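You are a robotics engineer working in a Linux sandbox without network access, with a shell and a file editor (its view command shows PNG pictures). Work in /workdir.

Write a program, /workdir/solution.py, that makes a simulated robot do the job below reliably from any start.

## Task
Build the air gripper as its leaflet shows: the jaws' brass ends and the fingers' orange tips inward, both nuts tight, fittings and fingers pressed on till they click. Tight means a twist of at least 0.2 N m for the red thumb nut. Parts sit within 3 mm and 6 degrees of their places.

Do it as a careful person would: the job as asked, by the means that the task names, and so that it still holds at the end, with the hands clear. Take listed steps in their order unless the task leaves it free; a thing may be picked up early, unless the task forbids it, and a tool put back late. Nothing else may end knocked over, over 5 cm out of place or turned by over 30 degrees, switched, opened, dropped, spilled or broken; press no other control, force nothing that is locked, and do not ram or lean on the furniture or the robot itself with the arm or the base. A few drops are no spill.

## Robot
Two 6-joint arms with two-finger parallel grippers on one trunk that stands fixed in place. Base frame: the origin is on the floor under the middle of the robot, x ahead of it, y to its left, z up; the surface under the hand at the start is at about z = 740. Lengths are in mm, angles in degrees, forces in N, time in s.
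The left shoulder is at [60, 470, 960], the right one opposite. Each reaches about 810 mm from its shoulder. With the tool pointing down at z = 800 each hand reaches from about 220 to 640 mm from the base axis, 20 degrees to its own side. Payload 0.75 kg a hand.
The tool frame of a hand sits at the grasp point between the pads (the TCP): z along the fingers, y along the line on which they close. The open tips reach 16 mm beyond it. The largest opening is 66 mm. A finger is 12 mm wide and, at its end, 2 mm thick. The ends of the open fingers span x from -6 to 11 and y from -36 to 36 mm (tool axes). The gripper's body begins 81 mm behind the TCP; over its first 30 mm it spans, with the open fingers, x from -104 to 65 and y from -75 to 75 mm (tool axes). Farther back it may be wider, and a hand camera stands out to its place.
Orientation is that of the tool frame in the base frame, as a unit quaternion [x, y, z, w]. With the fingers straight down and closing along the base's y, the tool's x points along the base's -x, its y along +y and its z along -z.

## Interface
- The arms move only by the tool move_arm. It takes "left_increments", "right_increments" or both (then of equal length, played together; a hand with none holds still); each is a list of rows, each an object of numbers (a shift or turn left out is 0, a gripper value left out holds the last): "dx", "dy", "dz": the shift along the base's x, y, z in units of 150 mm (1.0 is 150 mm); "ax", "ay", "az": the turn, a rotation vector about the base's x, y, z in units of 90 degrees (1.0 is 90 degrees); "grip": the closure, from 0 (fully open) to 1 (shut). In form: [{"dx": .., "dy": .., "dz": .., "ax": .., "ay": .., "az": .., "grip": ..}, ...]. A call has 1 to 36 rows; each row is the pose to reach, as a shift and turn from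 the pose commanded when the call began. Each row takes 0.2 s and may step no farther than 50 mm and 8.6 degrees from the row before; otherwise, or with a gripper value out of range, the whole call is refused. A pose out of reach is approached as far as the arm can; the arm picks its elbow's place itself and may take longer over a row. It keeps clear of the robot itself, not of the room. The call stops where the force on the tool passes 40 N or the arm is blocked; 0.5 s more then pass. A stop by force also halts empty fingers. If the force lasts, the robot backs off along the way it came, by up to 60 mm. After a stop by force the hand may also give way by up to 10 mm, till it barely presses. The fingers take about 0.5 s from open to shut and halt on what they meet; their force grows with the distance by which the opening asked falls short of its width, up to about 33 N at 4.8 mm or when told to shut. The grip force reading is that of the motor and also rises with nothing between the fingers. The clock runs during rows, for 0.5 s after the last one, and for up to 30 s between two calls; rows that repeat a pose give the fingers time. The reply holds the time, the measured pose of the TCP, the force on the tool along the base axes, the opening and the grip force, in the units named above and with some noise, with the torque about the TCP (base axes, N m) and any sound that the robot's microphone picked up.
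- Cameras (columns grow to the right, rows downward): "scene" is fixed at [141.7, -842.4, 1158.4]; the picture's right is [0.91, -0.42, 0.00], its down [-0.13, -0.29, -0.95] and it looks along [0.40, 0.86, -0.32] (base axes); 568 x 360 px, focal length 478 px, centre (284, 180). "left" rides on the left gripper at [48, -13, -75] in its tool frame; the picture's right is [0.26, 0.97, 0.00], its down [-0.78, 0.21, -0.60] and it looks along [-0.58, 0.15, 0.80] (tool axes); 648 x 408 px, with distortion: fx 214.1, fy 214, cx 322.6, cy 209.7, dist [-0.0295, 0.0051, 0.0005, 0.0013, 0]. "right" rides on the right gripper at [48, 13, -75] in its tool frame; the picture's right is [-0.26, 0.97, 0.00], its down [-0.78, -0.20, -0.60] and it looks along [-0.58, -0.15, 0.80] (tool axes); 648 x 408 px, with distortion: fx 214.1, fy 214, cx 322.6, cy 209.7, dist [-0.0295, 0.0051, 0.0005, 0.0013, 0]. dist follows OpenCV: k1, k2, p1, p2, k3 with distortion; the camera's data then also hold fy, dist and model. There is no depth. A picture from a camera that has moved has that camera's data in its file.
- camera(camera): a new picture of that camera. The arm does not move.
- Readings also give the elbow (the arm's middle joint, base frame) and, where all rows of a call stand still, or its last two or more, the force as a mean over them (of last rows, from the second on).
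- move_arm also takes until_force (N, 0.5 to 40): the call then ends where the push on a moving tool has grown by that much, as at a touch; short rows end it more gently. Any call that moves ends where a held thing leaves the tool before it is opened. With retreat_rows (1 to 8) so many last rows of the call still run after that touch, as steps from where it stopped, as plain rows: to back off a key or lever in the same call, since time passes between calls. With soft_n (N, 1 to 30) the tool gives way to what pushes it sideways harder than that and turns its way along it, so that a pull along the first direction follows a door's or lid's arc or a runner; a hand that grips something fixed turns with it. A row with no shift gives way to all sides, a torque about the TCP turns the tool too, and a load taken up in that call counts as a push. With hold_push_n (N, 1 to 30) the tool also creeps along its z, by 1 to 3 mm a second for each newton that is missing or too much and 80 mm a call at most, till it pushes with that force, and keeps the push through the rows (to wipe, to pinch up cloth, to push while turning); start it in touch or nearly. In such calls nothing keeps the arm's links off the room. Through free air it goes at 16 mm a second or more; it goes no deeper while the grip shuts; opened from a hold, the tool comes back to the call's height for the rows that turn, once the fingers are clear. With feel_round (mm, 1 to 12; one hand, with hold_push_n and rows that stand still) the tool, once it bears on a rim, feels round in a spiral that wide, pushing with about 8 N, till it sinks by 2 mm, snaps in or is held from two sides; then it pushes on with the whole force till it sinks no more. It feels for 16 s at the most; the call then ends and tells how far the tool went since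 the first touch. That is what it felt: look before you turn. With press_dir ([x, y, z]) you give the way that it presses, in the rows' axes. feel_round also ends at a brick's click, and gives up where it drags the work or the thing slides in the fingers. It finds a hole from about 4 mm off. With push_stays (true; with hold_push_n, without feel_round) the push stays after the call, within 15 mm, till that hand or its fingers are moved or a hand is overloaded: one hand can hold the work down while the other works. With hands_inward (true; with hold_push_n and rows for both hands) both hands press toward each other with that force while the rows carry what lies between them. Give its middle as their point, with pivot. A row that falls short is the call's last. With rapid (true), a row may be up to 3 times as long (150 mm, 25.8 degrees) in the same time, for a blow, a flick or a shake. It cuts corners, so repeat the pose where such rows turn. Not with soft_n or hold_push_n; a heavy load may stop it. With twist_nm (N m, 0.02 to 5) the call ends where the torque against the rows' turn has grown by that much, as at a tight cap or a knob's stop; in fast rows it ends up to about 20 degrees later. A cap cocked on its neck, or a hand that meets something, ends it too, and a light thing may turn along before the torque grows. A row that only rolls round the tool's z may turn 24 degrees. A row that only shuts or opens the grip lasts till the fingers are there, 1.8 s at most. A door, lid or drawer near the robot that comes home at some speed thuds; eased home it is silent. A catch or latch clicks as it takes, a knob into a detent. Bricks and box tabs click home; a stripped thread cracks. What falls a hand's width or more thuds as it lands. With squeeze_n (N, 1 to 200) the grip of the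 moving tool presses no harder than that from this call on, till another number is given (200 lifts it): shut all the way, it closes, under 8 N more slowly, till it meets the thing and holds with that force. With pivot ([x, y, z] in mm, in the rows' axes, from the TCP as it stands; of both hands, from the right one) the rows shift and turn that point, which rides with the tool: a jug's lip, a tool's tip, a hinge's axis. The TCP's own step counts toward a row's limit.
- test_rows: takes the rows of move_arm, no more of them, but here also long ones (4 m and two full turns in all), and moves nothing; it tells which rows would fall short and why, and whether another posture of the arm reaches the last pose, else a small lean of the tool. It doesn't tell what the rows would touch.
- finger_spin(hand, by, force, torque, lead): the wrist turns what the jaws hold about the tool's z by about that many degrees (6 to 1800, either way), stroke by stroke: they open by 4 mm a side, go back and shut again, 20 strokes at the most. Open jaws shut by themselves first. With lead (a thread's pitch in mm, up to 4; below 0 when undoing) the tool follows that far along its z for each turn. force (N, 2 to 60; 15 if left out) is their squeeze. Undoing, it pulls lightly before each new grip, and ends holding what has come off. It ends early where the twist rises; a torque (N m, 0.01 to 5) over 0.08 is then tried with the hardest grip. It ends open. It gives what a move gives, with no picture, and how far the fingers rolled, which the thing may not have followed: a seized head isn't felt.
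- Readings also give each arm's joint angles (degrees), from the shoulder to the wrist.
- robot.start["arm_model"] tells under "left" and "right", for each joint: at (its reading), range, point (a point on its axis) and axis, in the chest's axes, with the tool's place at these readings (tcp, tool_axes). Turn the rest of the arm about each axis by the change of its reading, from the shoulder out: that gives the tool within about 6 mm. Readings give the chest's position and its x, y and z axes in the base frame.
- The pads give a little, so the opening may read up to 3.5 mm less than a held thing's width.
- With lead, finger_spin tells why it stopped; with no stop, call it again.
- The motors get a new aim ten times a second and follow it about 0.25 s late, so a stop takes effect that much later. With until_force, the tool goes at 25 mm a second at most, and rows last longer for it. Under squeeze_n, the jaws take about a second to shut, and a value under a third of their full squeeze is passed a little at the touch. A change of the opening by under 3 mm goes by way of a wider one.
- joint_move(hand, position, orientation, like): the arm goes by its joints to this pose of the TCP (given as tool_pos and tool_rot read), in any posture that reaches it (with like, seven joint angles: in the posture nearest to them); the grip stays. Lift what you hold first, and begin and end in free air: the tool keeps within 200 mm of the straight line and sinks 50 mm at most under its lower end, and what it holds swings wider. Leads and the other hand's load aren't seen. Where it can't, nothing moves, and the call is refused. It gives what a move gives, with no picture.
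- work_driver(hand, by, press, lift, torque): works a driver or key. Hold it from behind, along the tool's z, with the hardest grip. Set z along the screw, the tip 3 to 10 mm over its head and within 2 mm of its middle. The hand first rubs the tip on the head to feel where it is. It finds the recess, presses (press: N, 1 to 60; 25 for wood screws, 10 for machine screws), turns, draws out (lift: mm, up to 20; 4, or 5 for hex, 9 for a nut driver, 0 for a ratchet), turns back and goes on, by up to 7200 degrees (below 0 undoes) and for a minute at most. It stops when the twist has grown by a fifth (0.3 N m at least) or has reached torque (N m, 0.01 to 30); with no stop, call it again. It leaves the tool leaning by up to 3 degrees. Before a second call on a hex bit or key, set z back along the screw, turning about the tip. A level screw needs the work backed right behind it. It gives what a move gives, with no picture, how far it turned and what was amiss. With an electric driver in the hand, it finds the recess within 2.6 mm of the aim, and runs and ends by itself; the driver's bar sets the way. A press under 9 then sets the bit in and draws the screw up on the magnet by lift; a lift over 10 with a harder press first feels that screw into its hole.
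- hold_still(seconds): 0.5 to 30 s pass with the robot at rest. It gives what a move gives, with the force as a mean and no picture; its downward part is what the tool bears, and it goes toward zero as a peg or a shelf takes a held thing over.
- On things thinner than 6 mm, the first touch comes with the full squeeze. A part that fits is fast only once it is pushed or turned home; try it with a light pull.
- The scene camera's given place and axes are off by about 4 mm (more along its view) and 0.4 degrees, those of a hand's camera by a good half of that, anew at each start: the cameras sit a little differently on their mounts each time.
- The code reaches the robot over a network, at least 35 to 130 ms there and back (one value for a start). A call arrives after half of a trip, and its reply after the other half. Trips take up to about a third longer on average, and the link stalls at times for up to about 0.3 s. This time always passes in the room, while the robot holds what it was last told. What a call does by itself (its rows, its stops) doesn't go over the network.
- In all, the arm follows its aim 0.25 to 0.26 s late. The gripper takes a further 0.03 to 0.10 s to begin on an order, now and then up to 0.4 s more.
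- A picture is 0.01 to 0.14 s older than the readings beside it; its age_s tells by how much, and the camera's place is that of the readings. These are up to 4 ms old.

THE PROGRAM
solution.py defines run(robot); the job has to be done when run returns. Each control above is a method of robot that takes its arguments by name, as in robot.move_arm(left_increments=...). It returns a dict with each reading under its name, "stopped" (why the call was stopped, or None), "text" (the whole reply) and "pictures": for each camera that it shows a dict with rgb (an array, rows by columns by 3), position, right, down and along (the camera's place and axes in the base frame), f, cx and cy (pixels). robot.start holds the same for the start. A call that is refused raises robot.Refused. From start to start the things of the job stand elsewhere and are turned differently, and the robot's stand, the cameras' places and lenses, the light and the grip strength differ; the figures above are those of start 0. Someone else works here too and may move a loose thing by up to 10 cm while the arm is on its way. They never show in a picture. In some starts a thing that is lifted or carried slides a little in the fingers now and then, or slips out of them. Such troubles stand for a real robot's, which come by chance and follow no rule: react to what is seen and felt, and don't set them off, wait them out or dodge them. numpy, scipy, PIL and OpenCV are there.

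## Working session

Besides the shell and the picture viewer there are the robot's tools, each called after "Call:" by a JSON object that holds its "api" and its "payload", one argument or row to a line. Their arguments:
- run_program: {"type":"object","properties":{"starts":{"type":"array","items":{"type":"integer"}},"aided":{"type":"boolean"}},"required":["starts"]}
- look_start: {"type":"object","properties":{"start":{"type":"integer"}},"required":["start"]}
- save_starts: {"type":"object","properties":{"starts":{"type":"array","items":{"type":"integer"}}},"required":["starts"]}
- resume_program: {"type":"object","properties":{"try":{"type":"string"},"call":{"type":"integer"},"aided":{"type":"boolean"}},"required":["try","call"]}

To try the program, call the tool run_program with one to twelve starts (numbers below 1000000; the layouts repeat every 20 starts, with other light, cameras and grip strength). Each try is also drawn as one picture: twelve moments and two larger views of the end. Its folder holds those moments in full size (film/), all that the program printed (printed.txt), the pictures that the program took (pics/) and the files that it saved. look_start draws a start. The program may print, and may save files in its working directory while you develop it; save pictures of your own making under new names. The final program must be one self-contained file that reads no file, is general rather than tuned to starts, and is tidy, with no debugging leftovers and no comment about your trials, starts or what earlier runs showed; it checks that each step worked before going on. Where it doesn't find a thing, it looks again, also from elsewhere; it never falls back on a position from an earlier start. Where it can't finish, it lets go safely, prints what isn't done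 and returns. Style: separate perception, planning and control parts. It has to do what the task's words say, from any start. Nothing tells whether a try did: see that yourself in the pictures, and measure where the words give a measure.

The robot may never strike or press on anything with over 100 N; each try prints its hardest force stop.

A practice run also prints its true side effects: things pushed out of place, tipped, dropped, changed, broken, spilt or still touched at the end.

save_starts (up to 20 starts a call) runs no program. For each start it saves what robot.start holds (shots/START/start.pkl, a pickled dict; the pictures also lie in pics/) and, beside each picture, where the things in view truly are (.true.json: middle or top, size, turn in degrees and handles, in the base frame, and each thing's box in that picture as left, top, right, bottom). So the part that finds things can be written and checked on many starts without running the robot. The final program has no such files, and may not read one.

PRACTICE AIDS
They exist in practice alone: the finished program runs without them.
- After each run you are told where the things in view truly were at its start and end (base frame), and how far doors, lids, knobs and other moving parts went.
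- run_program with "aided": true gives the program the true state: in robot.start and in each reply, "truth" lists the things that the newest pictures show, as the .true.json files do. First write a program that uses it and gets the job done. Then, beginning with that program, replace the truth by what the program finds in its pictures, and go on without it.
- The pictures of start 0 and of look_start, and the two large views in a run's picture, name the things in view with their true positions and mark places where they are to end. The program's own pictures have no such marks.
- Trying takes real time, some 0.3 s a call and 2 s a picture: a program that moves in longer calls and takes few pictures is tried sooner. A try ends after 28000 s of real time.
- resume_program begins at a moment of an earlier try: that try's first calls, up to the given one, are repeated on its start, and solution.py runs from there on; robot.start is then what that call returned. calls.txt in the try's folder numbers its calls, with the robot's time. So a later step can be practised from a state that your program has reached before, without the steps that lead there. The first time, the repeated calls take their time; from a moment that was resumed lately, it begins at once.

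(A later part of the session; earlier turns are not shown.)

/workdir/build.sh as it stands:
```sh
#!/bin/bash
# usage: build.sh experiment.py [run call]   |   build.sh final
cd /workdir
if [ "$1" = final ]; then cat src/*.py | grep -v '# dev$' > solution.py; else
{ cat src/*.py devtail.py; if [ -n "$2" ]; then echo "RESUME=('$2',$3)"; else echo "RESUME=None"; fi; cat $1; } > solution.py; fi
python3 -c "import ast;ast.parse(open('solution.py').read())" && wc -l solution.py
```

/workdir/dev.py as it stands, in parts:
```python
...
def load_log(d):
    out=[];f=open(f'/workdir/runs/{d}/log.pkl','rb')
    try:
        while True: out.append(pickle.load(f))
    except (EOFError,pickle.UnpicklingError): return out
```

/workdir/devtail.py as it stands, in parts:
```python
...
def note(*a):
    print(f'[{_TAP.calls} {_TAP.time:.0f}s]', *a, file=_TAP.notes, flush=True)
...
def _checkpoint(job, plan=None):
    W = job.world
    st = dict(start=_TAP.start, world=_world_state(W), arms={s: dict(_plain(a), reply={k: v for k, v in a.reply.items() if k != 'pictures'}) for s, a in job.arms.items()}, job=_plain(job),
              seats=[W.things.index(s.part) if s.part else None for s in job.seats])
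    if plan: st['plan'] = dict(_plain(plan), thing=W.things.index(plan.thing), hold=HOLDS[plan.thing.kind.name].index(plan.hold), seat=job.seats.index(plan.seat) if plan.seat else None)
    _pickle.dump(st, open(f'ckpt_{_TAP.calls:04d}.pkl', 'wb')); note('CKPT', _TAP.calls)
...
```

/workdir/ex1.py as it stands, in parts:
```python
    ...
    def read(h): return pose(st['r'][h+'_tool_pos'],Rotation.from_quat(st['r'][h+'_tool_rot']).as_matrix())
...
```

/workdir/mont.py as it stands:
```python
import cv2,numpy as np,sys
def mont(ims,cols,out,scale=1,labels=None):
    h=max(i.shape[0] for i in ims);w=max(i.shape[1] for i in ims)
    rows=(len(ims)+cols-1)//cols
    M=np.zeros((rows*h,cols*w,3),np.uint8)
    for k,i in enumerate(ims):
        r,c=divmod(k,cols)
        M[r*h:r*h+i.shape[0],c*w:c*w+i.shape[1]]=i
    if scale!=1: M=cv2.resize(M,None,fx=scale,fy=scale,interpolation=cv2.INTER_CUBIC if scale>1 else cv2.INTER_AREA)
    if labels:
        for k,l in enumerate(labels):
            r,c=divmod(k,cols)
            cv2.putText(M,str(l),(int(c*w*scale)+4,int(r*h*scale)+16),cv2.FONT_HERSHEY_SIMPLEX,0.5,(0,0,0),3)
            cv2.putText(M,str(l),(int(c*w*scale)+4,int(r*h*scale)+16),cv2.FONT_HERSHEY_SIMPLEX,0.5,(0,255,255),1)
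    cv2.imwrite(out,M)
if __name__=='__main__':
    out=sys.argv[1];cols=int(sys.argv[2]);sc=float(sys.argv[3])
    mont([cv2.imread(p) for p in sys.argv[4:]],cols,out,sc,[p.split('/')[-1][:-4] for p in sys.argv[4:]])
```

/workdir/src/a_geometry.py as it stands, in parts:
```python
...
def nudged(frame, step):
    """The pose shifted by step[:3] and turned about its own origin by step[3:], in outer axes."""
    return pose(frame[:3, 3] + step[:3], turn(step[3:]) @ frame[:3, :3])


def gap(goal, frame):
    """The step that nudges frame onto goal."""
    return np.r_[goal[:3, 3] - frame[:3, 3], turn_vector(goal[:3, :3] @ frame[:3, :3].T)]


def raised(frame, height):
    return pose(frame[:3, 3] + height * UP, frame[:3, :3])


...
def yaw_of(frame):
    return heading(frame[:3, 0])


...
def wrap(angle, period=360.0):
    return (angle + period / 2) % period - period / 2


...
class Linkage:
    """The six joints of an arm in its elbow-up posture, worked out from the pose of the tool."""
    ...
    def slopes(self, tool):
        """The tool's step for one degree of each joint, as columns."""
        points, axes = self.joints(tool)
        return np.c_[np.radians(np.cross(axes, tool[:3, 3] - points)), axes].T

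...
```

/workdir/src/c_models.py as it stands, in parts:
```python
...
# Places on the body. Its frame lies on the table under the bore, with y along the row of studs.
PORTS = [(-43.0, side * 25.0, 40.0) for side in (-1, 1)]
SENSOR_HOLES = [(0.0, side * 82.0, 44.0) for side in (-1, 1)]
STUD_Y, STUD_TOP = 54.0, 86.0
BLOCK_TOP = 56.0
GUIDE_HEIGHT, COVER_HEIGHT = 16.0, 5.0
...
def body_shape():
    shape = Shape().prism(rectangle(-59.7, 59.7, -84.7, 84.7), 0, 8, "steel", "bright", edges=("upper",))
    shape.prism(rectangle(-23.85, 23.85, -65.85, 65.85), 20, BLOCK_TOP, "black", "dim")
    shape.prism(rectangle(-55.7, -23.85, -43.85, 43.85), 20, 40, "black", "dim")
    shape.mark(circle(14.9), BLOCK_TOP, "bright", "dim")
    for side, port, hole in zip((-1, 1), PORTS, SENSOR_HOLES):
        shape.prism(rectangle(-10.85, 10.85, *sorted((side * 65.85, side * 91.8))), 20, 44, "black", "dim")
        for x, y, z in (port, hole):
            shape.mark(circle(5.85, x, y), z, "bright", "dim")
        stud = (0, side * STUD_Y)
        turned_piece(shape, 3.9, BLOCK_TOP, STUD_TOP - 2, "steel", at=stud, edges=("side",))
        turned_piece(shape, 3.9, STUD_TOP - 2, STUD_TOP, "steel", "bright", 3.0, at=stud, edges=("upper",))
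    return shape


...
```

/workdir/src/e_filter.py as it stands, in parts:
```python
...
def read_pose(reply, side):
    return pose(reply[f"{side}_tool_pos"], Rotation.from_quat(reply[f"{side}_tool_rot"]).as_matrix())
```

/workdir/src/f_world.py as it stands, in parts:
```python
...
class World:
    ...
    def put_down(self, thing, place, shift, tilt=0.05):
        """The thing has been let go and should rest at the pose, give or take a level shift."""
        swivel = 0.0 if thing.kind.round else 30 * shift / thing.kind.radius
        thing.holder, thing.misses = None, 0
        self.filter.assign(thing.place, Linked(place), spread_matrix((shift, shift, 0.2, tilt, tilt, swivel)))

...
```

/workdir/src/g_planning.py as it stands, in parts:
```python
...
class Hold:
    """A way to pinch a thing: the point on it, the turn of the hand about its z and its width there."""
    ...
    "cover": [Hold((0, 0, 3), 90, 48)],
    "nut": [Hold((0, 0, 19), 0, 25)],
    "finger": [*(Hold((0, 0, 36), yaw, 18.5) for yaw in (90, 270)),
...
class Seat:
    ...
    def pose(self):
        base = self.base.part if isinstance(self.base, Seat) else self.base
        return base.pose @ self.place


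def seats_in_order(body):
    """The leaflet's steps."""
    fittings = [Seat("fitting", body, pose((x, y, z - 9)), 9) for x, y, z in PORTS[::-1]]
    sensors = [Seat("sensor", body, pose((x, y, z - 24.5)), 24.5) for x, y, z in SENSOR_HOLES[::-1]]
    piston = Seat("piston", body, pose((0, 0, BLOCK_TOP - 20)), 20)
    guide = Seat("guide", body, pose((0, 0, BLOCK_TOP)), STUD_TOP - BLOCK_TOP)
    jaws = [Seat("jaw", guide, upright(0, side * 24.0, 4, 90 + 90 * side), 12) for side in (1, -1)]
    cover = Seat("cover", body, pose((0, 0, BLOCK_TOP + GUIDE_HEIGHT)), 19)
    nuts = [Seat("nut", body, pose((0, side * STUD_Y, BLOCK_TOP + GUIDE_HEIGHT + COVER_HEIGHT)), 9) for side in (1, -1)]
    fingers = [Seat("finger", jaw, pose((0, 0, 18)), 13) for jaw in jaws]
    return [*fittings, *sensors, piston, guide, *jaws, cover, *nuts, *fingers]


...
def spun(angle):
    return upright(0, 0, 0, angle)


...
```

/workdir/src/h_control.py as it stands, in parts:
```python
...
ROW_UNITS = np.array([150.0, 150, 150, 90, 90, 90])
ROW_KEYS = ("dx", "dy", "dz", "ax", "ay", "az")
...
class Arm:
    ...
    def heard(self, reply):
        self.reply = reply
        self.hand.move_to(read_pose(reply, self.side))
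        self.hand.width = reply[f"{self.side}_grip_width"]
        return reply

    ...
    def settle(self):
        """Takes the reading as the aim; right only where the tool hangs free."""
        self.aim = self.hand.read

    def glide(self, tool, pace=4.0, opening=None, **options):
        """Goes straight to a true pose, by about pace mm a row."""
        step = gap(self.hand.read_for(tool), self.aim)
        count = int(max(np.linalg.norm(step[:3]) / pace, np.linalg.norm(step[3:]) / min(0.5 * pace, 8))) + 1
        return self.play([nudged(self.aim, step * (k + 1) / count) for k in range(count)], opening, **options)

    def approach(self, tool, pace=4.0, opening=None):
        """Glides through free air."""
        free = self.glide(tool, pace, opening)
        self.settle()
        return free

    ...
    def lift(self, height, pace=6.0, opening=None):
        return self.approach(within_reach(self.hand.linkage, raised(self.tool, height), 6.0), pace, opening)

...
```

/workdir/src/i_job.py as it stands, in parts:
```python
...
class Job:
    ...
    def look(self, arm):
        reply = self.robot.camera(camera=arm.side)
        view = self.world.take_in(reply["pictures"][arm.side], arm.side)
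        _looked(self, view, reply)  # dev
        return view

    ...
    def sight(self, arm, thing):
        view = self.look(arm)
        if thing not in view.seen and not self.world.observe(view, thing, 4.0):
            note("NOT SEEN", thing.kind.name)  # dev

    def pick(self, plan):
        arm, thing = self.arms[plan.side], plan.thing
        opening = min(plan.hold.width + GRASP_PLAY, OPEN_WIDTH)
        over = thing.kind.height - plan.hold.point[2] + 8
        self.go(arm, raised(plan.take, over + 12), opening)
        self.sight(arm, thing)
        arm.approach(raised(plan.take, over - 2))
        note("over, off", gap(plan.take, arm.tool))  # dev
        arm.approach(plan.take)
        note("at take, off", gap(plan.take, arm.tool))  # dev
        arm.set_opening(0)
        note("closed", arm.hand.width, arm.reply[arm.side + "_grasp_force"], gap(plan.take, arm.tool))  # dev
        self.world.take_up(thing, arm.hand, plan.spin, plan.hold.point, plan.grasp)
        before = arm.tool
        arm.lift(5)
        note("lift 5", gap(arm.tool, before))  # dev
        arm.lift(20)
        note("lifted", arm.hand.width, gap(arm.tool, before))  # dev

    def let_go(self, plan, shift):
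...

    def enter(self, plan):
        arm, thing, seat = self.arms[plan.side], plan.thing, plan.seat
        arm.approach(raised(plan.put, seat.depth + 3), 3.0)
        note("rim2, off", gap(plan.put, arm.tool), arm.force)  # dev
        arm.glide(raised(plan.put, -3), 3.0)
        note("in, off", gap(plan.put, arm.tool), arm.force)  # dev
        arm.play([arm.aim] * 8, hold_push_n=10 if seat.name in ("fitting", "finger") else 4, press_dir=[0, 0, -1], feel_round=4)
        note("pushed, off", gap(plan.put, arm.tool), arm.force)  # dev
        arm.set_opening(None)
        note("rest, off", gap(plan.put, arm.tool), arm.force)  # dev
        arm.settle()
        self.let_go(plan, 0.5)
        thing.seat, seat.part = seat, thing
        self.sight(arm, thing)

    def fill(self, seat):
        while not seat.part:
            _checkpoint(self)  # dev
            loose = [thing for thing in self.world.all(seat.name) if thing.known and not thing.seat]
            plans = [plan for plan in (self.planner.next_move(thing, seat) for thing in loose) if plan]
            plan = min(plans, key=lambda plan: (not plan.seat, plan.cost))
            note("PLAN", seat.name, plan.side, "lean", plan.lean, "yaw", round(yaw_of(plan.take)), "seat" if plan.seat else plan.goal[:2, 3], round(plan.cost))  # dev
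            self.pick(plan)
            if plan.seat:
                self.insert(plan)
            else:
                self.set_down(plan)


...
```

```bash
cd /workdir && cat > t9.py <<'E'
from dev import *
rows_out=[]
for run in sys.argv[1:]:
    L=load_log(run);st=L[0][2];lk={s:Linkage(st,s) for s in('left','right')};prev={s:st for s in lk}
    for name,kw,r,n in L[1:]:
        if name!='move_arm': continue
        for s in lk:
            rows=kw.get(s+'_increments')
            if not rows: continue
            r0=read_pose(prev[s],s);r1=read_pose(r,s);step=np.array([rows[-1].get(k,0) for k in ROW_KEYS])*ROW_UNITS
            J=lk[s].slopes(nudged(r0,gap(r1,r0)/2));c=np.linalg.solve(J,step);m=np.linalg.solve(J,gap(r1,r0))
            dj=np.delete(np.array(r[s+'_joint angles'])-prev[s][s+'_joint angles'],2);prev[s]=r
            if np.linalg.norm(step[:3])<60: print(n,s[0],len(rows),'P' if 'hold_push_n' in kw else ' ','cmd',c.round(2),'got',m.round(2),'joints',dj.round(1))
            else: print(n,s[0],'travel')
E
python3 t9.py 009_start0 | sed 's/  */ /g' | sed -n 4,75p
```

```text
5 r travel
7 r travel
9 r travel
11 r 2 cmd [-0.25 1.95 -4.29 -0.61 1.22 0.31] got [-0.05 2.44 -5.05 -0.53 1.7 -0.01] joints [ 0. 2.5 -5. -0.7 1.7 0.2]
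12 r 5 cmd [-0.04 0.82 2.76 -0.11 -3.1 0.4 ] got [-0.15 0.63 2.62 -0.18 -3.17 0.32] joints [-0.2 0.6 2.6 0. -3.2 0.2]
13 r 1 cmd [-0. -0. -0. 0. -0. -0.] got [-0.04 0.01 0.11 0.16 -0.1 0.11] joints [ 0. 0. 0.1 0. -0.1 0.2]
14 r 1 cmd [-0.04 -2.5 0.02 0.6 0.67 0.1 ] got [-0.03 -0.42 -0.1 0.11 0.3 0.27] joints [ 0. -0.5 0.2 0.2 0.1 0.1]
15 r 4 cmd [ 0. -1.87 -0.77 0.03 2.04 -0.26] got [-0.02 -1.4 -1.15 0.16 2.5 -0.1 ] joints [ 0. -1.4 -1.2 0.1 2.5 0. ]
16 r travel
18 r 6 cmd [-0.34 2.18 -1.27 2.02 -0.33 -1.33] got [ 0.03 2.04 -0.04 1.68 -0.91 -0.91] joints [ 0. 2.1 0. 1.8 -0.9 -0.9]
20 r 2 cmd [-0.47 0.51 -0.84 0.31 0.92 -0.54] got [-0.56 0.72 -1.28 0.42 1.24 -0.39] joints [-0.5 0.7 -1.2 0.3 1.1 -0.4]
21 r 5 cmd [ 0.29 1.23 1.53 -0.76 -2.73 0.36] got [ 0.09 1.18 0.39 -0.47 -1.98 0.12] joints [ 0.1 1.1 0.5 -0.4 -2.1 0.1]
22 r 8 P cmd [ 0. -0. -0. -0. -0. -0.] got [ 0.02 0.1 0.11 -0.03 -0.21 0.06] joints [ 0. 0.1 0.1 -0.1 -0.2 0. ]
23 r 1 cmd [ 0. -0. -0. -0. -0. -0.] got [ 0.01 -0.02 0.02 -0. 0. 0.01] joints [0. 0. 0. 0.1 0. 0. ]
24 r 1 cmd [ 0. -0. -0. -0. -0. -0.] got [-0.04 -0.02 0.04 0.18 -0.09 -0.26] joints [0. 0. 0. 0. 0. 0.]
25 r 4 cmd [-0.13 -4.17 -1.35 0.91 3.23 -0.9 ] got [ 0.03 -2.64 -1.38 0.81 3.26 -0.51] joints [ 0. -2.7 -1.3 0.9 3.2 -0.7]
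27 r travel
28 l travel
30 l 2 cmd [-0.33 0.19 0.56 0.87 -2.02 -0.67] got [-0.36 0.24 0.37 0.78 -1.83 -0.25] joints [ 0.3 0.3 0.4 -0.7 -1.8 0.2]
31 l 5 cmd [ 0.1 1.57 0.67 0.11 -2.3 -0.33] got [ 0.02 1.58 0.53 0.41 -2.36 -0.88] joints [ 0.1 1.5 0.6 -0.4 -2.5 0.9]
32 l 1 cmd [ 0. -0. -0. -0. 0. 0.] got [ 0.02 -0.03 0.19 -0.11 -0.21 -0.05] joints [-0.1 0. 0.1 0.1 -0.1 0. ]
33 l 1 cmd [ 0.08 -2.48 0.12 -0.55 0.59 -0.04] got [ 0.01 -0.18 -0.05 -0.23 0.65 0.11] joints [ 0. -0.2 0.1 0.2 0.6 0. ]
34 l 4 cmd [ 0. -1.95 -0.91 -0.01 2.26 0.1 ] got [ 0.03 -1.89 -0.64 -0.39 2.28 0.24] joints [ 0. -1.8 -0.8 0.5 2.4 -0.4]
35 l travel
37 l 6 cmd [ 0.46 2.54 -2.17 -1.37 -0.11 0.77] got [ 0.52 2.33 -1.58 -1.32 -0.03 0.68] joints [-0.5 2.4 -1.7 1.2 0. -0.6]
38 l 1 cmd [ 0. -0. 0. -0. 0. -0.] got [-0.03 0.53 -0.24 -0.02 -0.04 -0.03] joints [ 0. 0.5 -0.1 0.1 -0.1 0. ]
39 l 4 cmd [ 0.23 -4.02 -0.39 -0.4 2.76 -0.07] got [ 0.09 -1.83 -0.73 -0.11 3.07 -0.07] joints [-0.1 -1.9 -0.7 0.2 3. 0. ]
41 l travel
42 r travel
44 r 3 cmd [ 0.28 1.24 -1.8 -1.2 -0.86 0.71] got [ 0.1 1.32 -1.39 -0.89 -0.69 0.18] joints [ 0.1 1.3 -1.5 -0.8 -0.7 0.1]
45 r 5 cmd [ 0.19 1.74 1.15 0.55 -2.36 0.34] got [ 0.38 1.7 0.3 -0.12 -2.2 0.56] joints [ 0.3 1.7 0.3 -0.1 -2.2 0.4]
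46 r 1 cmd [-0. -0. -0. -0. -0. -0.] got [-0.01 0.07 -0.05 0.07 0.08 0.46] joints [0. 0. 0. 0. 0. 0.5]
47 r 1 cmd [-0.04 -2.32 -0.71 0.08 0.92 0.46] got [-0.04 -0.72 0.02 0.41 0.38 0.06] joints [ 0. -0.6 0. 0.3 0.4 0.1]
48 r 4 cmd [ 0. -2.14 -0.26 -0.03 2.4 0. ] got [ 0.01 -1.96 -0.36 0. 2.32 0.01] joints [ 0. -2. -0.4 0.1 2.3 0. ]
49 r travel
51 r 4 cmd [-0.86 1.23 -0.95 2.77 -0.31 -1.59] got [-0.73 1.57 -1.04 2.57 0.54 -1.06] joints [-0.7 1.5 -0.9 2.5 0.4 -1.1]
53 r 2 cmd [-0.11 -2.35 1.84 -0.72 -1.86 -0.3 ] got [-0.2 -0.64 1.13 -0.2 -1.95 -0.97] joints [-0.2 -0.6 1. -0.2 -1.9 -0.9]
54 r 6 cmd [ 0.29 3.44 0.77 -0.07 -1.81 0.88] got [ 0.19 1.05 1.21 -0.35 -2.21 0.98] joints [ 0.1 1. 1.3 -0.2 -2.2 0.8]
55 r 8 P cmd [ 0. -0. -0. 0. 0. -0.] got [ 0.01 0.37 -0.29 -0.1 -0.03 0.62] joints [ 0.1 0.4 -0.4 -0.2 0. 0.7]
56 r 1 cmd [ 0. -0. -0. 0. 0. -0.] got [ 0.01 0.01 -0.03 0. 0.01 0.01] joints [0. 0. 0. 0. 0. 0.]
57 r 1 cmd [ 0. -0. -0. 0. 0. -0.] got [ 0.03 0.09 -0.15 0.11 0. -0.01] joints [ 0. 0.1 0. 0.2 -0.1 -0.1]
58 r 4 cmd [ 0.02 -3.9 -1.69 0.52 3.22 0.05] got [ 0.34 -1.34 -1.51 0.46 3.39 -0.12] joints [ 0.3 -1.3 -1.6 0.4 3.5 0. ]
60 r travel
61 l travel
63 l 2 cmd [-0.33 0.57 0.38 1.47 -2.17 -0.81] got [-0.12 0.7 0.06 1.55 -1.63 -1.14] joints [ 0.1 0.7 0. -1.5 -1.6 1.1]
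64 l 5 cmd [-0. 1.77 0.82 -0.86 -2.94 0.67] got [-0. 1.77 0.7 -0.61 -2.96 0.81] joints [ 0.1 1.9 0.5 0.6 -2.8 -0.8]
65 l 1 cmd [ 0. -0. -0. -0. 0. 0.] got [ 0.06 0.02 0.08 -0.28 -0.18 0.22] joints [-0.1 0. 0.1 0.1 -0.2 0. ]
66 l 1 cmd [ 0.22 -2.33 -0.21 -0.29 0.68 0.23] got [-0.02 -0.73 0.27 0.02 0.1 -0.13] joints [ 0. -0.8 0.3 0.1 0.2 -0.1]
67 l 4 cmd [ 0. -2.12 -0.83 -0. 2.53 0. ] got [ 0.07 -1.75 -0.75 -0.26 3.07 0.46] joints [ 0. -1.7 -0.7 0.3 2.9 -0.3]
68 l travel
70 l 6 cmd [ 0.79 2.86 -3.39 -2.11 1.58 1.37] got [ 0.52 2.39 -2.28 -1.85 1.12 1.14] joints [-0.5 2.4 -2.4 1.8 1.2 -1.1]
71 l 1 cmd [ 0. -0. 0. -0. 0. -0.] got [ 0.06 0.92 -0.99 -0.34 0.55 0.13] joints [-0.1 1. -0.9 0.3 0.5 -0.1]
72 l 4 cmd [-0.02 -3.8 -0.94 -0.5 3.01 0.03] got [ 0.03 -1.74 -1.21 -0.48 2.96 0.19] joints [ 0. -1.9 -1. 0.4 2.7 -0.2]
74 l travel
75 r travel
77 r 3 cmd [ 0.36 1.11 -0.69 -1.82 -1.85 1.29] got [ 0.05 1.16 -0.15 -1.02 -1.5 0.72] joints [ 0.1 1.1 0. -1.2 -1.7 0.8]
78 r 5 cmd [ 0.32 2.25 0.96 -0.18 -2.94 0.14] got [ 0.36 2.16 0.32 -0.57 -2.96 0.25] joints [ 0.3 2.2 0.2 -0.3 -2.8 0. ]
79 r 1 cmd [-0. -0. -0. -0. -0. -0.] got [ 0.18 0.09 0.11 -0.77 -0.57 0.89] joints [ 0.2 0.1 0.2 -0.8 -0.6 0.9]
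80 r 1 cmd [ 0.18 -2.21 0.05 -0.82 0.35 0.94] got [ 0.18 -0.71 0.07 -0.58 0.48 0.65] joints [ 0.1 -0.8 0. -0.6 0.5 0.6]
81 r 4 cmd [ 0. -2.53 -0.83 -0.08 2.76 0.09] got [ 0.07 -2.4 -0.52 -0.51 3.03 0.5 ] joints [ 0.1 -2.4 -0.5 -0.4 3. 0.5]
82 r travel
84 r 2 cmd [ 0.86 0.61 -1.3 -2.75 0.72 0.99] got [ 0.74 0.45 -0.24 -2.03 0.15 0.39] joints [ 0.8 0.7 -0.7 -2.2 0.6 0.5]
86 r 2 cmd [-0.63 -3.6 4.42 1.69 -3.73 -1.41] got [-0.16 -1.02 2.46 0.86 -2.62 -0.88] joints [-0.2 -1.1 2.6 0.9 -2.8 -1. ]
87 r 11 cmd [-0.27 3.66 3.08 0.91 -4.61 -1.35] got [-0.28 0.37 4.15 1.19 -5.34 -1.79] joints [-0.3 0.4 4. 1.2 -5.2 -1.7]
88 r 8 P cmd [ 0. -0. -0. 0. 0. -0.] got [-0.74 -0.35 1.51 3.29 -1.65 -4.16] joints [-0.7 -0.3 1.5 3.3 -1.5 -4.2]
89 r 1 cmd [ 0. -0. -0. 0. 0. -0.] got [-0. 0.22 -0.48 -0.1 0.45 0.31] joints [ 0. 0. -0.1 0. 0. 0.2]
90 r 1 cmd [ 0. -0. -0. 0. 0. -0.] got [-0.02 -0.1 0.24 0.18 -0.22 -0.14] joints [ 0. 0. -0.1 0.1 0.1 0. ]
91 r 5 cmd [-0.02 -4.18 -1.19 -0.8 2.76 1.09] got [ 0.71 -0.77 -1.2 -1.38 2.55 0.78] joints [ 0.7 -0.8 -1. -1.4 2.4 0.7]
93 r travel
94 l travel
96 l 3 cmd [-0.44 0.77 0.46 1.59 -2.68 -1.15] got [-0.37 0.9 0.37 1.08 -2.45 -0.51] joints [ 0.3 1. 0.3 -1. -2.3 0.3]
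97 l 5 cmd [-0.07 1.92 0.54 0.05 -2.72 -0.4 ] got [ 0.05 1.64 0.9 -0.05 -3.2 -0.12] joints [ 0. 1.6 0.8 0. -3.1 0.3]
```

```bash
cd /workdir && python3 - <<'E'
p='/workdir/src/c_models.py';s=open(p).read()
s=s.replace("side * 25.0, 40.0)","side * 25.0, 42.0)").replace("side * 82.0, 44.0)","side * 82.0, 46.0)").replace("54.0, 86.0","54.0, 88.0").replace("BLOCK_TOP = 56.0","BLOCK_TOP = 58.0")
s=s.replace('84.7), 0, 8, "steel"','84.7), 0, 10, "steel"').replace("65.85), 20, BLOCK_TOP","65.85), 22, BLOCK_TOP").replace("43.85), 20, 40,","43.85), 22, 42,").replace("91.8))), 20, 44,","91.8))), 22, 46,")
open(p,'w').write(s)
p='/workdir/src/g_planning.py';s=open(p).read()
s=s.replace('pose((x, y, z - 9)), 9)','pose((x, y, z - 11)), 11)').replace("pose((x, y, z - 24.5)), 24.5)","pose((x, y, z - 20)), 20)").replace("side * 24.0, 4,","side * 23.5, 4,")
s=s.replace('"nut": [Hold((0, 0, 19), 0, 25)],','"nut": [Hold((-2, 0, 20), 0, 25)],')
open(p,'w').write(s)
p='/workdir/src/i_job.py';s=open(p).read()
a=s.index('    def enter(self, plan):');b=s.index('    def fill(self, seat):')
s=s[:a]+'''    def enter(self, plan):
        arm, thing, seat = self.arms[plan.side], plan.thing, plan.seat
        arm.approach(raised(plan.put, seat.depth + 3), 3.0)
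        note("rim2, off", gap(plan.put, arm.tool), arm.force)  # dev
        arm.glide(raised(plan.put, -10), 3.0, until_force=5)
        note("in, off", gap(plan.put, arm.tool), arm.force)  # dev
        self.look(arm)  # dev
        if seat.name == "nut":
            for k in range(3):
                arm.heard(self.robot.finger_spin(hand=arm.side, by=900, force=15, torque=0.3, lead=1.25))
                arm.settle()
                note("spun, off", gap(plan.put, arm.tool), arm.force, arm.hand.width)  # dev
                self.look(arm)  # dev
                if arm.reply["stopped"]:
                    break
        elif seat.name in ("fitting", "finger"):
            arm.glide(raised(plan.put, -25), 3.0, until_force=12)
            note("pushed, off", gap(plan.put, arm.tool), arm.force)  # dev
        self.let_go(plan, 0.5)
        thing.seat, seat.part = seat, thing
        self.sight(arm, thing)

'''+s[b:]
s=s.replace('''        arm.lift(5)
        note("lift 5", gap(arm.tool, before))  # dev
        arm.lift(20)
''','''        arm.lift(22)
''')
open(p,'w').write(s)
E
cat > ex.py <<'E'
def _experiment(job, plan):
    W=job.world
    for s in job.seats[:6]: W.put_down(s.part,s.pose@spun(round(wrap(yaw_of(s.part.pose)-yaw_of(s.pose))/180)*180),0.5)
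    for seat in job.seats[6:]: job.fill(seat)
    _checkpoint(job)
E
./build.sh ex.py 009_start0 176; tail -3 runs/009_start0/calls.txt | cut -c1-200
```

```text
1810 solution.py
174 377.4 s move_arm
175 378.9 s move_arm
176 379.0 s camera
```

Call:
{"api": "resume_program", "payload": {
  "try": "009_start0",
  "call": 176,
  "aided": true
}}

```text
start 0: the program ran to its end; ended at 784 s after 172 calls; force stops 0; side effects: grip sensor on the floor; picture: runs/010_start0/film.png
truly, at the start (base frame, mm): gripper piston middle [534.0, 123.0, 773.0], turned 113.0 degrees; jaw guide middle [401.0, -202.0, 748.0], turned -78.0 degrees; blue cover plate middle [494.0, -328.0, 754.0], turned -81.0 degrees; sliding jaw middle [615.0, -205.0, 755.0], turned 96.0 degrees; yellow sensor middle [402.0, 127.0, 766.0], turned 113.0 degrees; sliding jaw middle [562.0, -351.0, 755.0], turned -63.0 degrees; yellow sensor middle [458.0, 150.0, 766.0], turned 113.0 degrees; gripper finger middle [637.0, -275.0, 766.0], turned -85.0 degrees; air fitting middle [424.0, 76.0, 761.0], turned 113.0 degrees; red thumb nut middle [445.0, 26.0, 769.0], turned 113.0 degrees; gripper finger middle [650.0, -369.0, 766.0], turned 85.0 degrees; air fitting middle [479.0, 100.0, 761.0], turned 113.0 degrees; red thumb nut middle [500.0, 49.0, 769.0], turned 113.0 degrees; kit board middle [479.0, 100.0, 752.0], turned -67.0 degrees; plate rest middle [494.0, -328.0, 746.0], turned -81.0 degrees
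truly, at the end (base frame, mm): gripper piston middle [361.0, -34.0, 757.0], turned 131.0 degrees; jaw guide middle [524.0, -120.0, 806.0], turned -90.0 degrees; blue cover plate middle [524.0, -120.0, 816.0], turned -90.0 degrees; sliding jaw middle [525.0, -129.0, 817.0], turned -90.0 degrees; sliding jaw middle [525.0, -103.0, 817.0], turned 90.0 degrees; yellow sensor middle [363.0, 36.0, 747.0], turned 146.0 degrees; gripper finger middle [706.0, -89.0, 755.0], turned 39.0 degrees; air fitting middle [482.0, -95.0, 787.0], turned 91.0 degrees; red thumb nut middle [365.0, -138.0, 751.0], turned -25.0 degrees; gripper finger middle [649.0, -369.0, 766.0], turned 86.0 degrees; air fitting middle [489.0, -149.0, 798.0], turned 41.0 degrees; red thumb nut middle [651.0, -28.0, 751.0], turned -18.0 degrees; plate rest middle [495.0, -328.0, 746.0], turned -81.0 degrees; kit board middle [477.0, 97.0, 752.0], turned -67.0 degrees; gripper leaflet middle [812.0, -86.0, 873.0], turned -90.0 degrees; steel shaft middle [480.0, -531.0, 760.0], turned -90.0 degrees
```

```bash
cd /workdir && cat runs/010_start0/notes.txt | cut -c1-250 | sed 's/  */ /g' | head -90
```

```text
[176 0s] RESUMED [-0.4 0.8 -4. 0.5 0.2 0. ] [ 5.5 19.8 32.5 -0.6 -1.7 0.8]
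[176 0s] CKPT 176
[176 0s] PLAN jaw right lean 8 yaw 118 seat 22
[178 382s] look right guide 0.44 est-true [2.9 0.6 1. ] z [798.0, 814.0] tilt 0/0; piston MISS est-true [183.9 -68.4 39.6] z [740.0, 775.0] tilt 0/0
[178 382s] NOT SEEN jaw
[181 400s] over, off [ 4.1 -3.5 -25.2 3.2 -2.6 -0.4]
[182 402s] at take, off [-0.4 -0.8 -1.6 -0.2 0.2 0.1]
[183 403s] closed 10.6 32.7 [ 0.2 -0.6 -0.1 -0.2 0.2 0.1]
[184 404s] lifted 10.6 [-0.1 -0. 20. 0.2 0.3 -0.3]
[186 411s] look right jaw(held) 0.47 est-true [ 1. 0.2 -9.5] z [924.0, 956.0] tilt 3/5; guide MISS est-true [2.9 0.6 1. ] z [798.0, 814.0] tilt 0/0
[186 411s] in hand [-0.7 0.1 0.8 -0.1 0.2 0. ]
[186 411s] over, off [ -2.6 30.8 -111.9 1.5 -4.3 16.2] [-3.4 -3.1 0.8]
[187 419s] rim, off [ 2.5 4.1 -17. 0.1 -0.6 -0.1] [-3.7 -2.9 2.3]
[188 419s] look right jaw(held) 0.44 est-true [ 3.2 2.5 -0.2] z [820.0, 852.0] tilt 1/1; guide 0.44 est-true [3. 0.4 0.9] z [798.0, 814.0] tilt 0/0
[188 419s] rim, off [ 3.3 4.2 -17.5 0.5 -1. -0. ] [-3.7 -2.9 2.3]
[188 419s] CKPT 188
[189 422s] rim2, off [ -0. 0.4 -14.6 0.2 -0. -0. ] [-14.7 -10.1 0.5]
[190 423s] !! move_arm stopped in row 2 (right hand): the force on the tool changed by as much as was asked; the commanded pose now lies on the row's line, as far along as the tool got
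[190 423s] in, off [ 1.2 0.6 -11.3 0.2 -0.3 0. ] [-6.1 -3.7 -2.4]
[191 423s] look right jaw(held) 0.46 est-true [ 3.7 2.1 -0.2] z [814.0, 845.0] tilt 0/1; guide 0.43 est-true [3.1 0.3 0.9] z [798.0, 814.0] tilt 0/0
[192 425s] opened [-0.5 0. 1.3 -0. 0.2 0.1] [-9.5 -8.3 -0.7]
[193 426s] off [ 2.2 1.9 33.9 0.6 -0.7 0.2]
[194 426s] look right jaw 0.46 est-true [3.1 2.5 1.2] z [802.0, 833.0] tilt 0/0; guide 0.43 est-true [3.1 0.5 0.9] z [798.0, 814.0] tilt 0/0
[194 426s] CKPT 194
[194 426s] PLAN jaw right lean 10 yaw -174 [ 400. -240.] 23
[196 432s] look right sensor MISS est-true [ 165.6 -237.4 42. ] z [737.0, 756.0] tilt 90/0; jaw 0.57 est-true [3. 1.4 0.1] z [740.0, 771.0] tilt 0/0
[197 438s] over, off [ 4.5 -1. -20.1 -0.2 0.6 -0.3]
[198 440s] at take, off [ 0.9 0.6 1. 0.1 -0.2 0.1]
[199 441s] closed 11.0 33.5 [ 0.4 0.6 1.1 0.1 -0.1 0.3]
[200 443s] lifted 11.0 [ 1.4 0.5 20.6 0. -0.1 -0.2]
[202 447s] look right jaw(held) 0.46 est-true [2.5 0.3 1.7] z [765.0, 796.0] tilt 1/2; fitting MISS est-true [ 0.5 2. -9.9] z [782.0, 814.0] tilt 0/0
[202 447s] in hand [-1.8 0.3 -1.1 -0.3 -0.9 -0.3]
[203 450s] down, off [-1.9 0. -1.3 -0.2 0.5 0.2] [-7.7 -5.8 10. ]
[204 452s] opened [ 0.1 0.3 -0. -0. -0. 0.1] [0.7 0.6 1.1]
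[205 454s] off [ 1.1 -0.2 22.8 -0.2 -0. 0.1]
[206 454s] look right jaw 0.56 est-true [3.1 0.4 0.4] z [740.0, 771.0] tilt 0/0; fitting MISS est-true [ 0.5 2. -9.9] z [782.0, 814.0] tilt 0/0
[206 454s] CKPT 206
[206 454s] PLAN jaw right lean 0 yaw 121 seat 8
[208 460s] look right jaw 0.46 est-true [3.4 0.3 0.4] z [740.0, 771.0] tilt 0/0; fitting MISS est-true [ 0.5 2. -9.9] z [782.0, 814.0] tilt 0/0
[209 462s] over, off [ -0.6 0.3 -16.1 0.1 -0.1 0.3]
[210 464s] at take, off [ 0.5 1. 0.5 0.3 -0.1 0.3]
[211 465s] closed 11.2 33.3 [ 0.8 0.7 0.9 0.2 -0.2 0.4]
[212 466s] lifted 11.2 [ 1.8 1.6 23.4 0.6 -0.6 0. ]
[214 473s] look right jaw(held) 0.35 est-true [ 3.8 1.5 -0.6] z [825.0, 857.0] tilt 3/3; guide 0.37 est-true [3.1 0.6 0.9] z [798.0, 814.0] tilt 0/0
[214 473s] in hand [-0.3 0. -1.1 -0.2 -0.2 -0. ]
[214 473s] over, off [ 0.6 3.3 -22. 1.1 -2.7 -0.1] [1.9 1.6 2.5]
[215 475s] rim, off [ -0.8 0.3 -19.2 0. -0.3 -0.2] [18.7 12.7 -1.6]
[216 475s] look right jaw(held) 0.36 est-true [ 3. 2. -0.2] z [822.0, 854.0] tilt 1/1; guide 0.36 est-true [3.1 0.5 0.9] z [798.0, 814.0] tilt 0/0
[216 475s] rim, off [ -0.9 0. -19.5 0.2 -0.4 0. ] [18.7 12.7 -1.6]
[216 475s] CKPT 216
[217 477s] rim2, off [ -0.3 0. -15.3 0. 0.3 0.1] [15.9 10.9 -2.2]
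[218 479s] !! move_arm stopped in row 2 (right hand): the force on the tool changed by as much as was asked; the commanded pose now lies on the row's line, as far along as the tool got
[218 479s] in, off [ 1.6 0.5 -10.3 0. 0. 0.1] [-8.1 -5.5 -1.1]
[219 479s] look right jaw(held) 0.36 est-true [4.3 1.5 0.5] z [813.0, 844.0] tilt 1/0; guide 0.39 est-true [4. 0.5 0.9] z [798.0, 814.0] tilt 0/0
[220 481s] opened [-0.8 0.1 0.5 0.2 0.2 0. ] [-0.3 0. 1.1]
[221 482s] off [ 2.2 1.7 30.6 0.2 -0.1 0.2]
[222 482s] look right jaw 0.44 est-true [3.4 0.3 1.4] z [802.0, 833.0] tilt 0/0; jaw 0.38 est-true [3.9 0.9 1.1] z [802.0, 833.0] tilt 0/0
[222 482s] CKPT 222
[222 482s] PLAN cover right lean 4 yaw -80 seat 17
[224 487s] look right cover 0.48 est-true [ 4.7 -0. 0.4] z [752.0, 757.0] tilt 0/0; sensor MISS est-true [ 165.6 -237.4 42. ] z [737.0, 756.0] tilt 90/0
[225 489s] over, off [ 2.4 0.8 -6.3 -0.1 -0.3 -0.4]
[226 490s] at take, off [ 0.4 -0.2 -0.2 0. 0.2 -0.3]
[227 492s] closed 46.9 32.6 [-1.5 -0.8 -0.2 0.1 0.3 -0.2]
[228 493s] lifted 46.9 [ 1.5 1.1 22. 0. -0. 0. ]
[230 497s] look right cover(held) 0.50 est-true [3. 1.5 0.6] z [845.0, 852.0] tilt 1/2; jaw MISS est-true [3.8 0.9 1.1] z [802.0, 833.0] tilt 0/0
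[230 497s] in hand [-0.2 0.1 -0.6 -1.2 -0.1 0.4]
[230 497s] over, off [ -1.5 -1. -31. 1. -1. 0.5] [1.9 1.3 2.5]
[231 499s] rim, off [ 0.2 -1.5 -26.5 0.1 -0.3 0. ] [18.7 12.7 -1.6]
[232 499s] look right cover(held) 0.49 est-true [4.1 0.9 0.5] z [841.0, 847.0] tilt 1/1; jaw MISS est-true [3.8 0.9 1.1] z [802.0, 833.0] tilt 0/0
[232 499s] rim, off [ -0.5 -1.3 -26.9 0.2 -0.8 0.1] [18.7 12.7 -1.6]
[232 499s] CKPT 232
[233 502s] rim2, off [ -0.4 1.1 -21.4 -0.2 0.1 -0.1] [17.4 13.6 -1.7]
[234 503s] !! move_arm stopped in row 2 (right hand): the force on the tool changed by as much as was asked; the commanded pose now lies on the row's line, as far along as the tool got
[234 503s] in, off [ 1.3 3.1 -16.8 0.1 -0.1 -0.2] [ 0.2 -0.3 -1. ]
[235 503s] look right cover(held) 0.50 est-true [3.6 0.5 0.1] z [830.0, 837.0] tilt 1/0; jaw MISS est-true [4.3 0.3 1.3] z [802.0, 833.0] tilt 0/0
[236 506s] opened [-1.1 -0.8 0.3 -0.3 0.4 0.1] [-5.7 -3.9 -1.5]
[237 507s] off [ 1.3 0. 22. -0. -0.2 0.1]
[238 507s] look right cover MISS est-true [ 3.8 3.7 -12.5] z [827.0, 832.0] tilt 0/0; jaw 0.50 est-true [4.2 0.5 1.3] z [802.0, 833.0] tilt 0/0
[238 507s] NOT SEEN cover
[238 507s] CKPT 238
[238 507s] PLAN nut left lean 5 yaw 129 [330. -50.] 5
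[241 518s] look left nut 0.49 est-true [2.3 0.7 0.6] z [756.0, 783.0] tilt 0/0; nut MISS est-true [1.7 1.1 0.5] z [756.0, 783.0] tilt 0/0
[242 520s] over, off [ -0.6 -0.8 -11. -0.1 0.1 0.1]
[243 521s] at take, off [-0. 0.6 -1.5 -0.2 0.1 0.1]
[244 522s] closed 24.2 33.3 [ 0.3 0.7 -1.2 -0.1 0. -0.1]
[245 524s] lifted 24.2 [-0.5 -0.2 19.2 -0.1 0.1 0. ]
[247 527s] look left nut(held) 0.42 est-true [ 2. -1.1 0.2] z [757.0, 785.0] tilt 2/1; fitting MISS est-true [2.7 0.7 1. ] z [771.0, 803.0] tilt 0/0
[247 527s] in hand [ 0.4 0.1 1.3 -0.1 -0.9 -0. ]
[248 530s] down, off [-0.1 -1. -0.2 -0. -0.2 0.1] [-5.7 9.4 7.2]
[249 531s] opened [-0. 1.1 -4.3 0.2 0.3 0. ] [-5.4 11.2 2. ]
```

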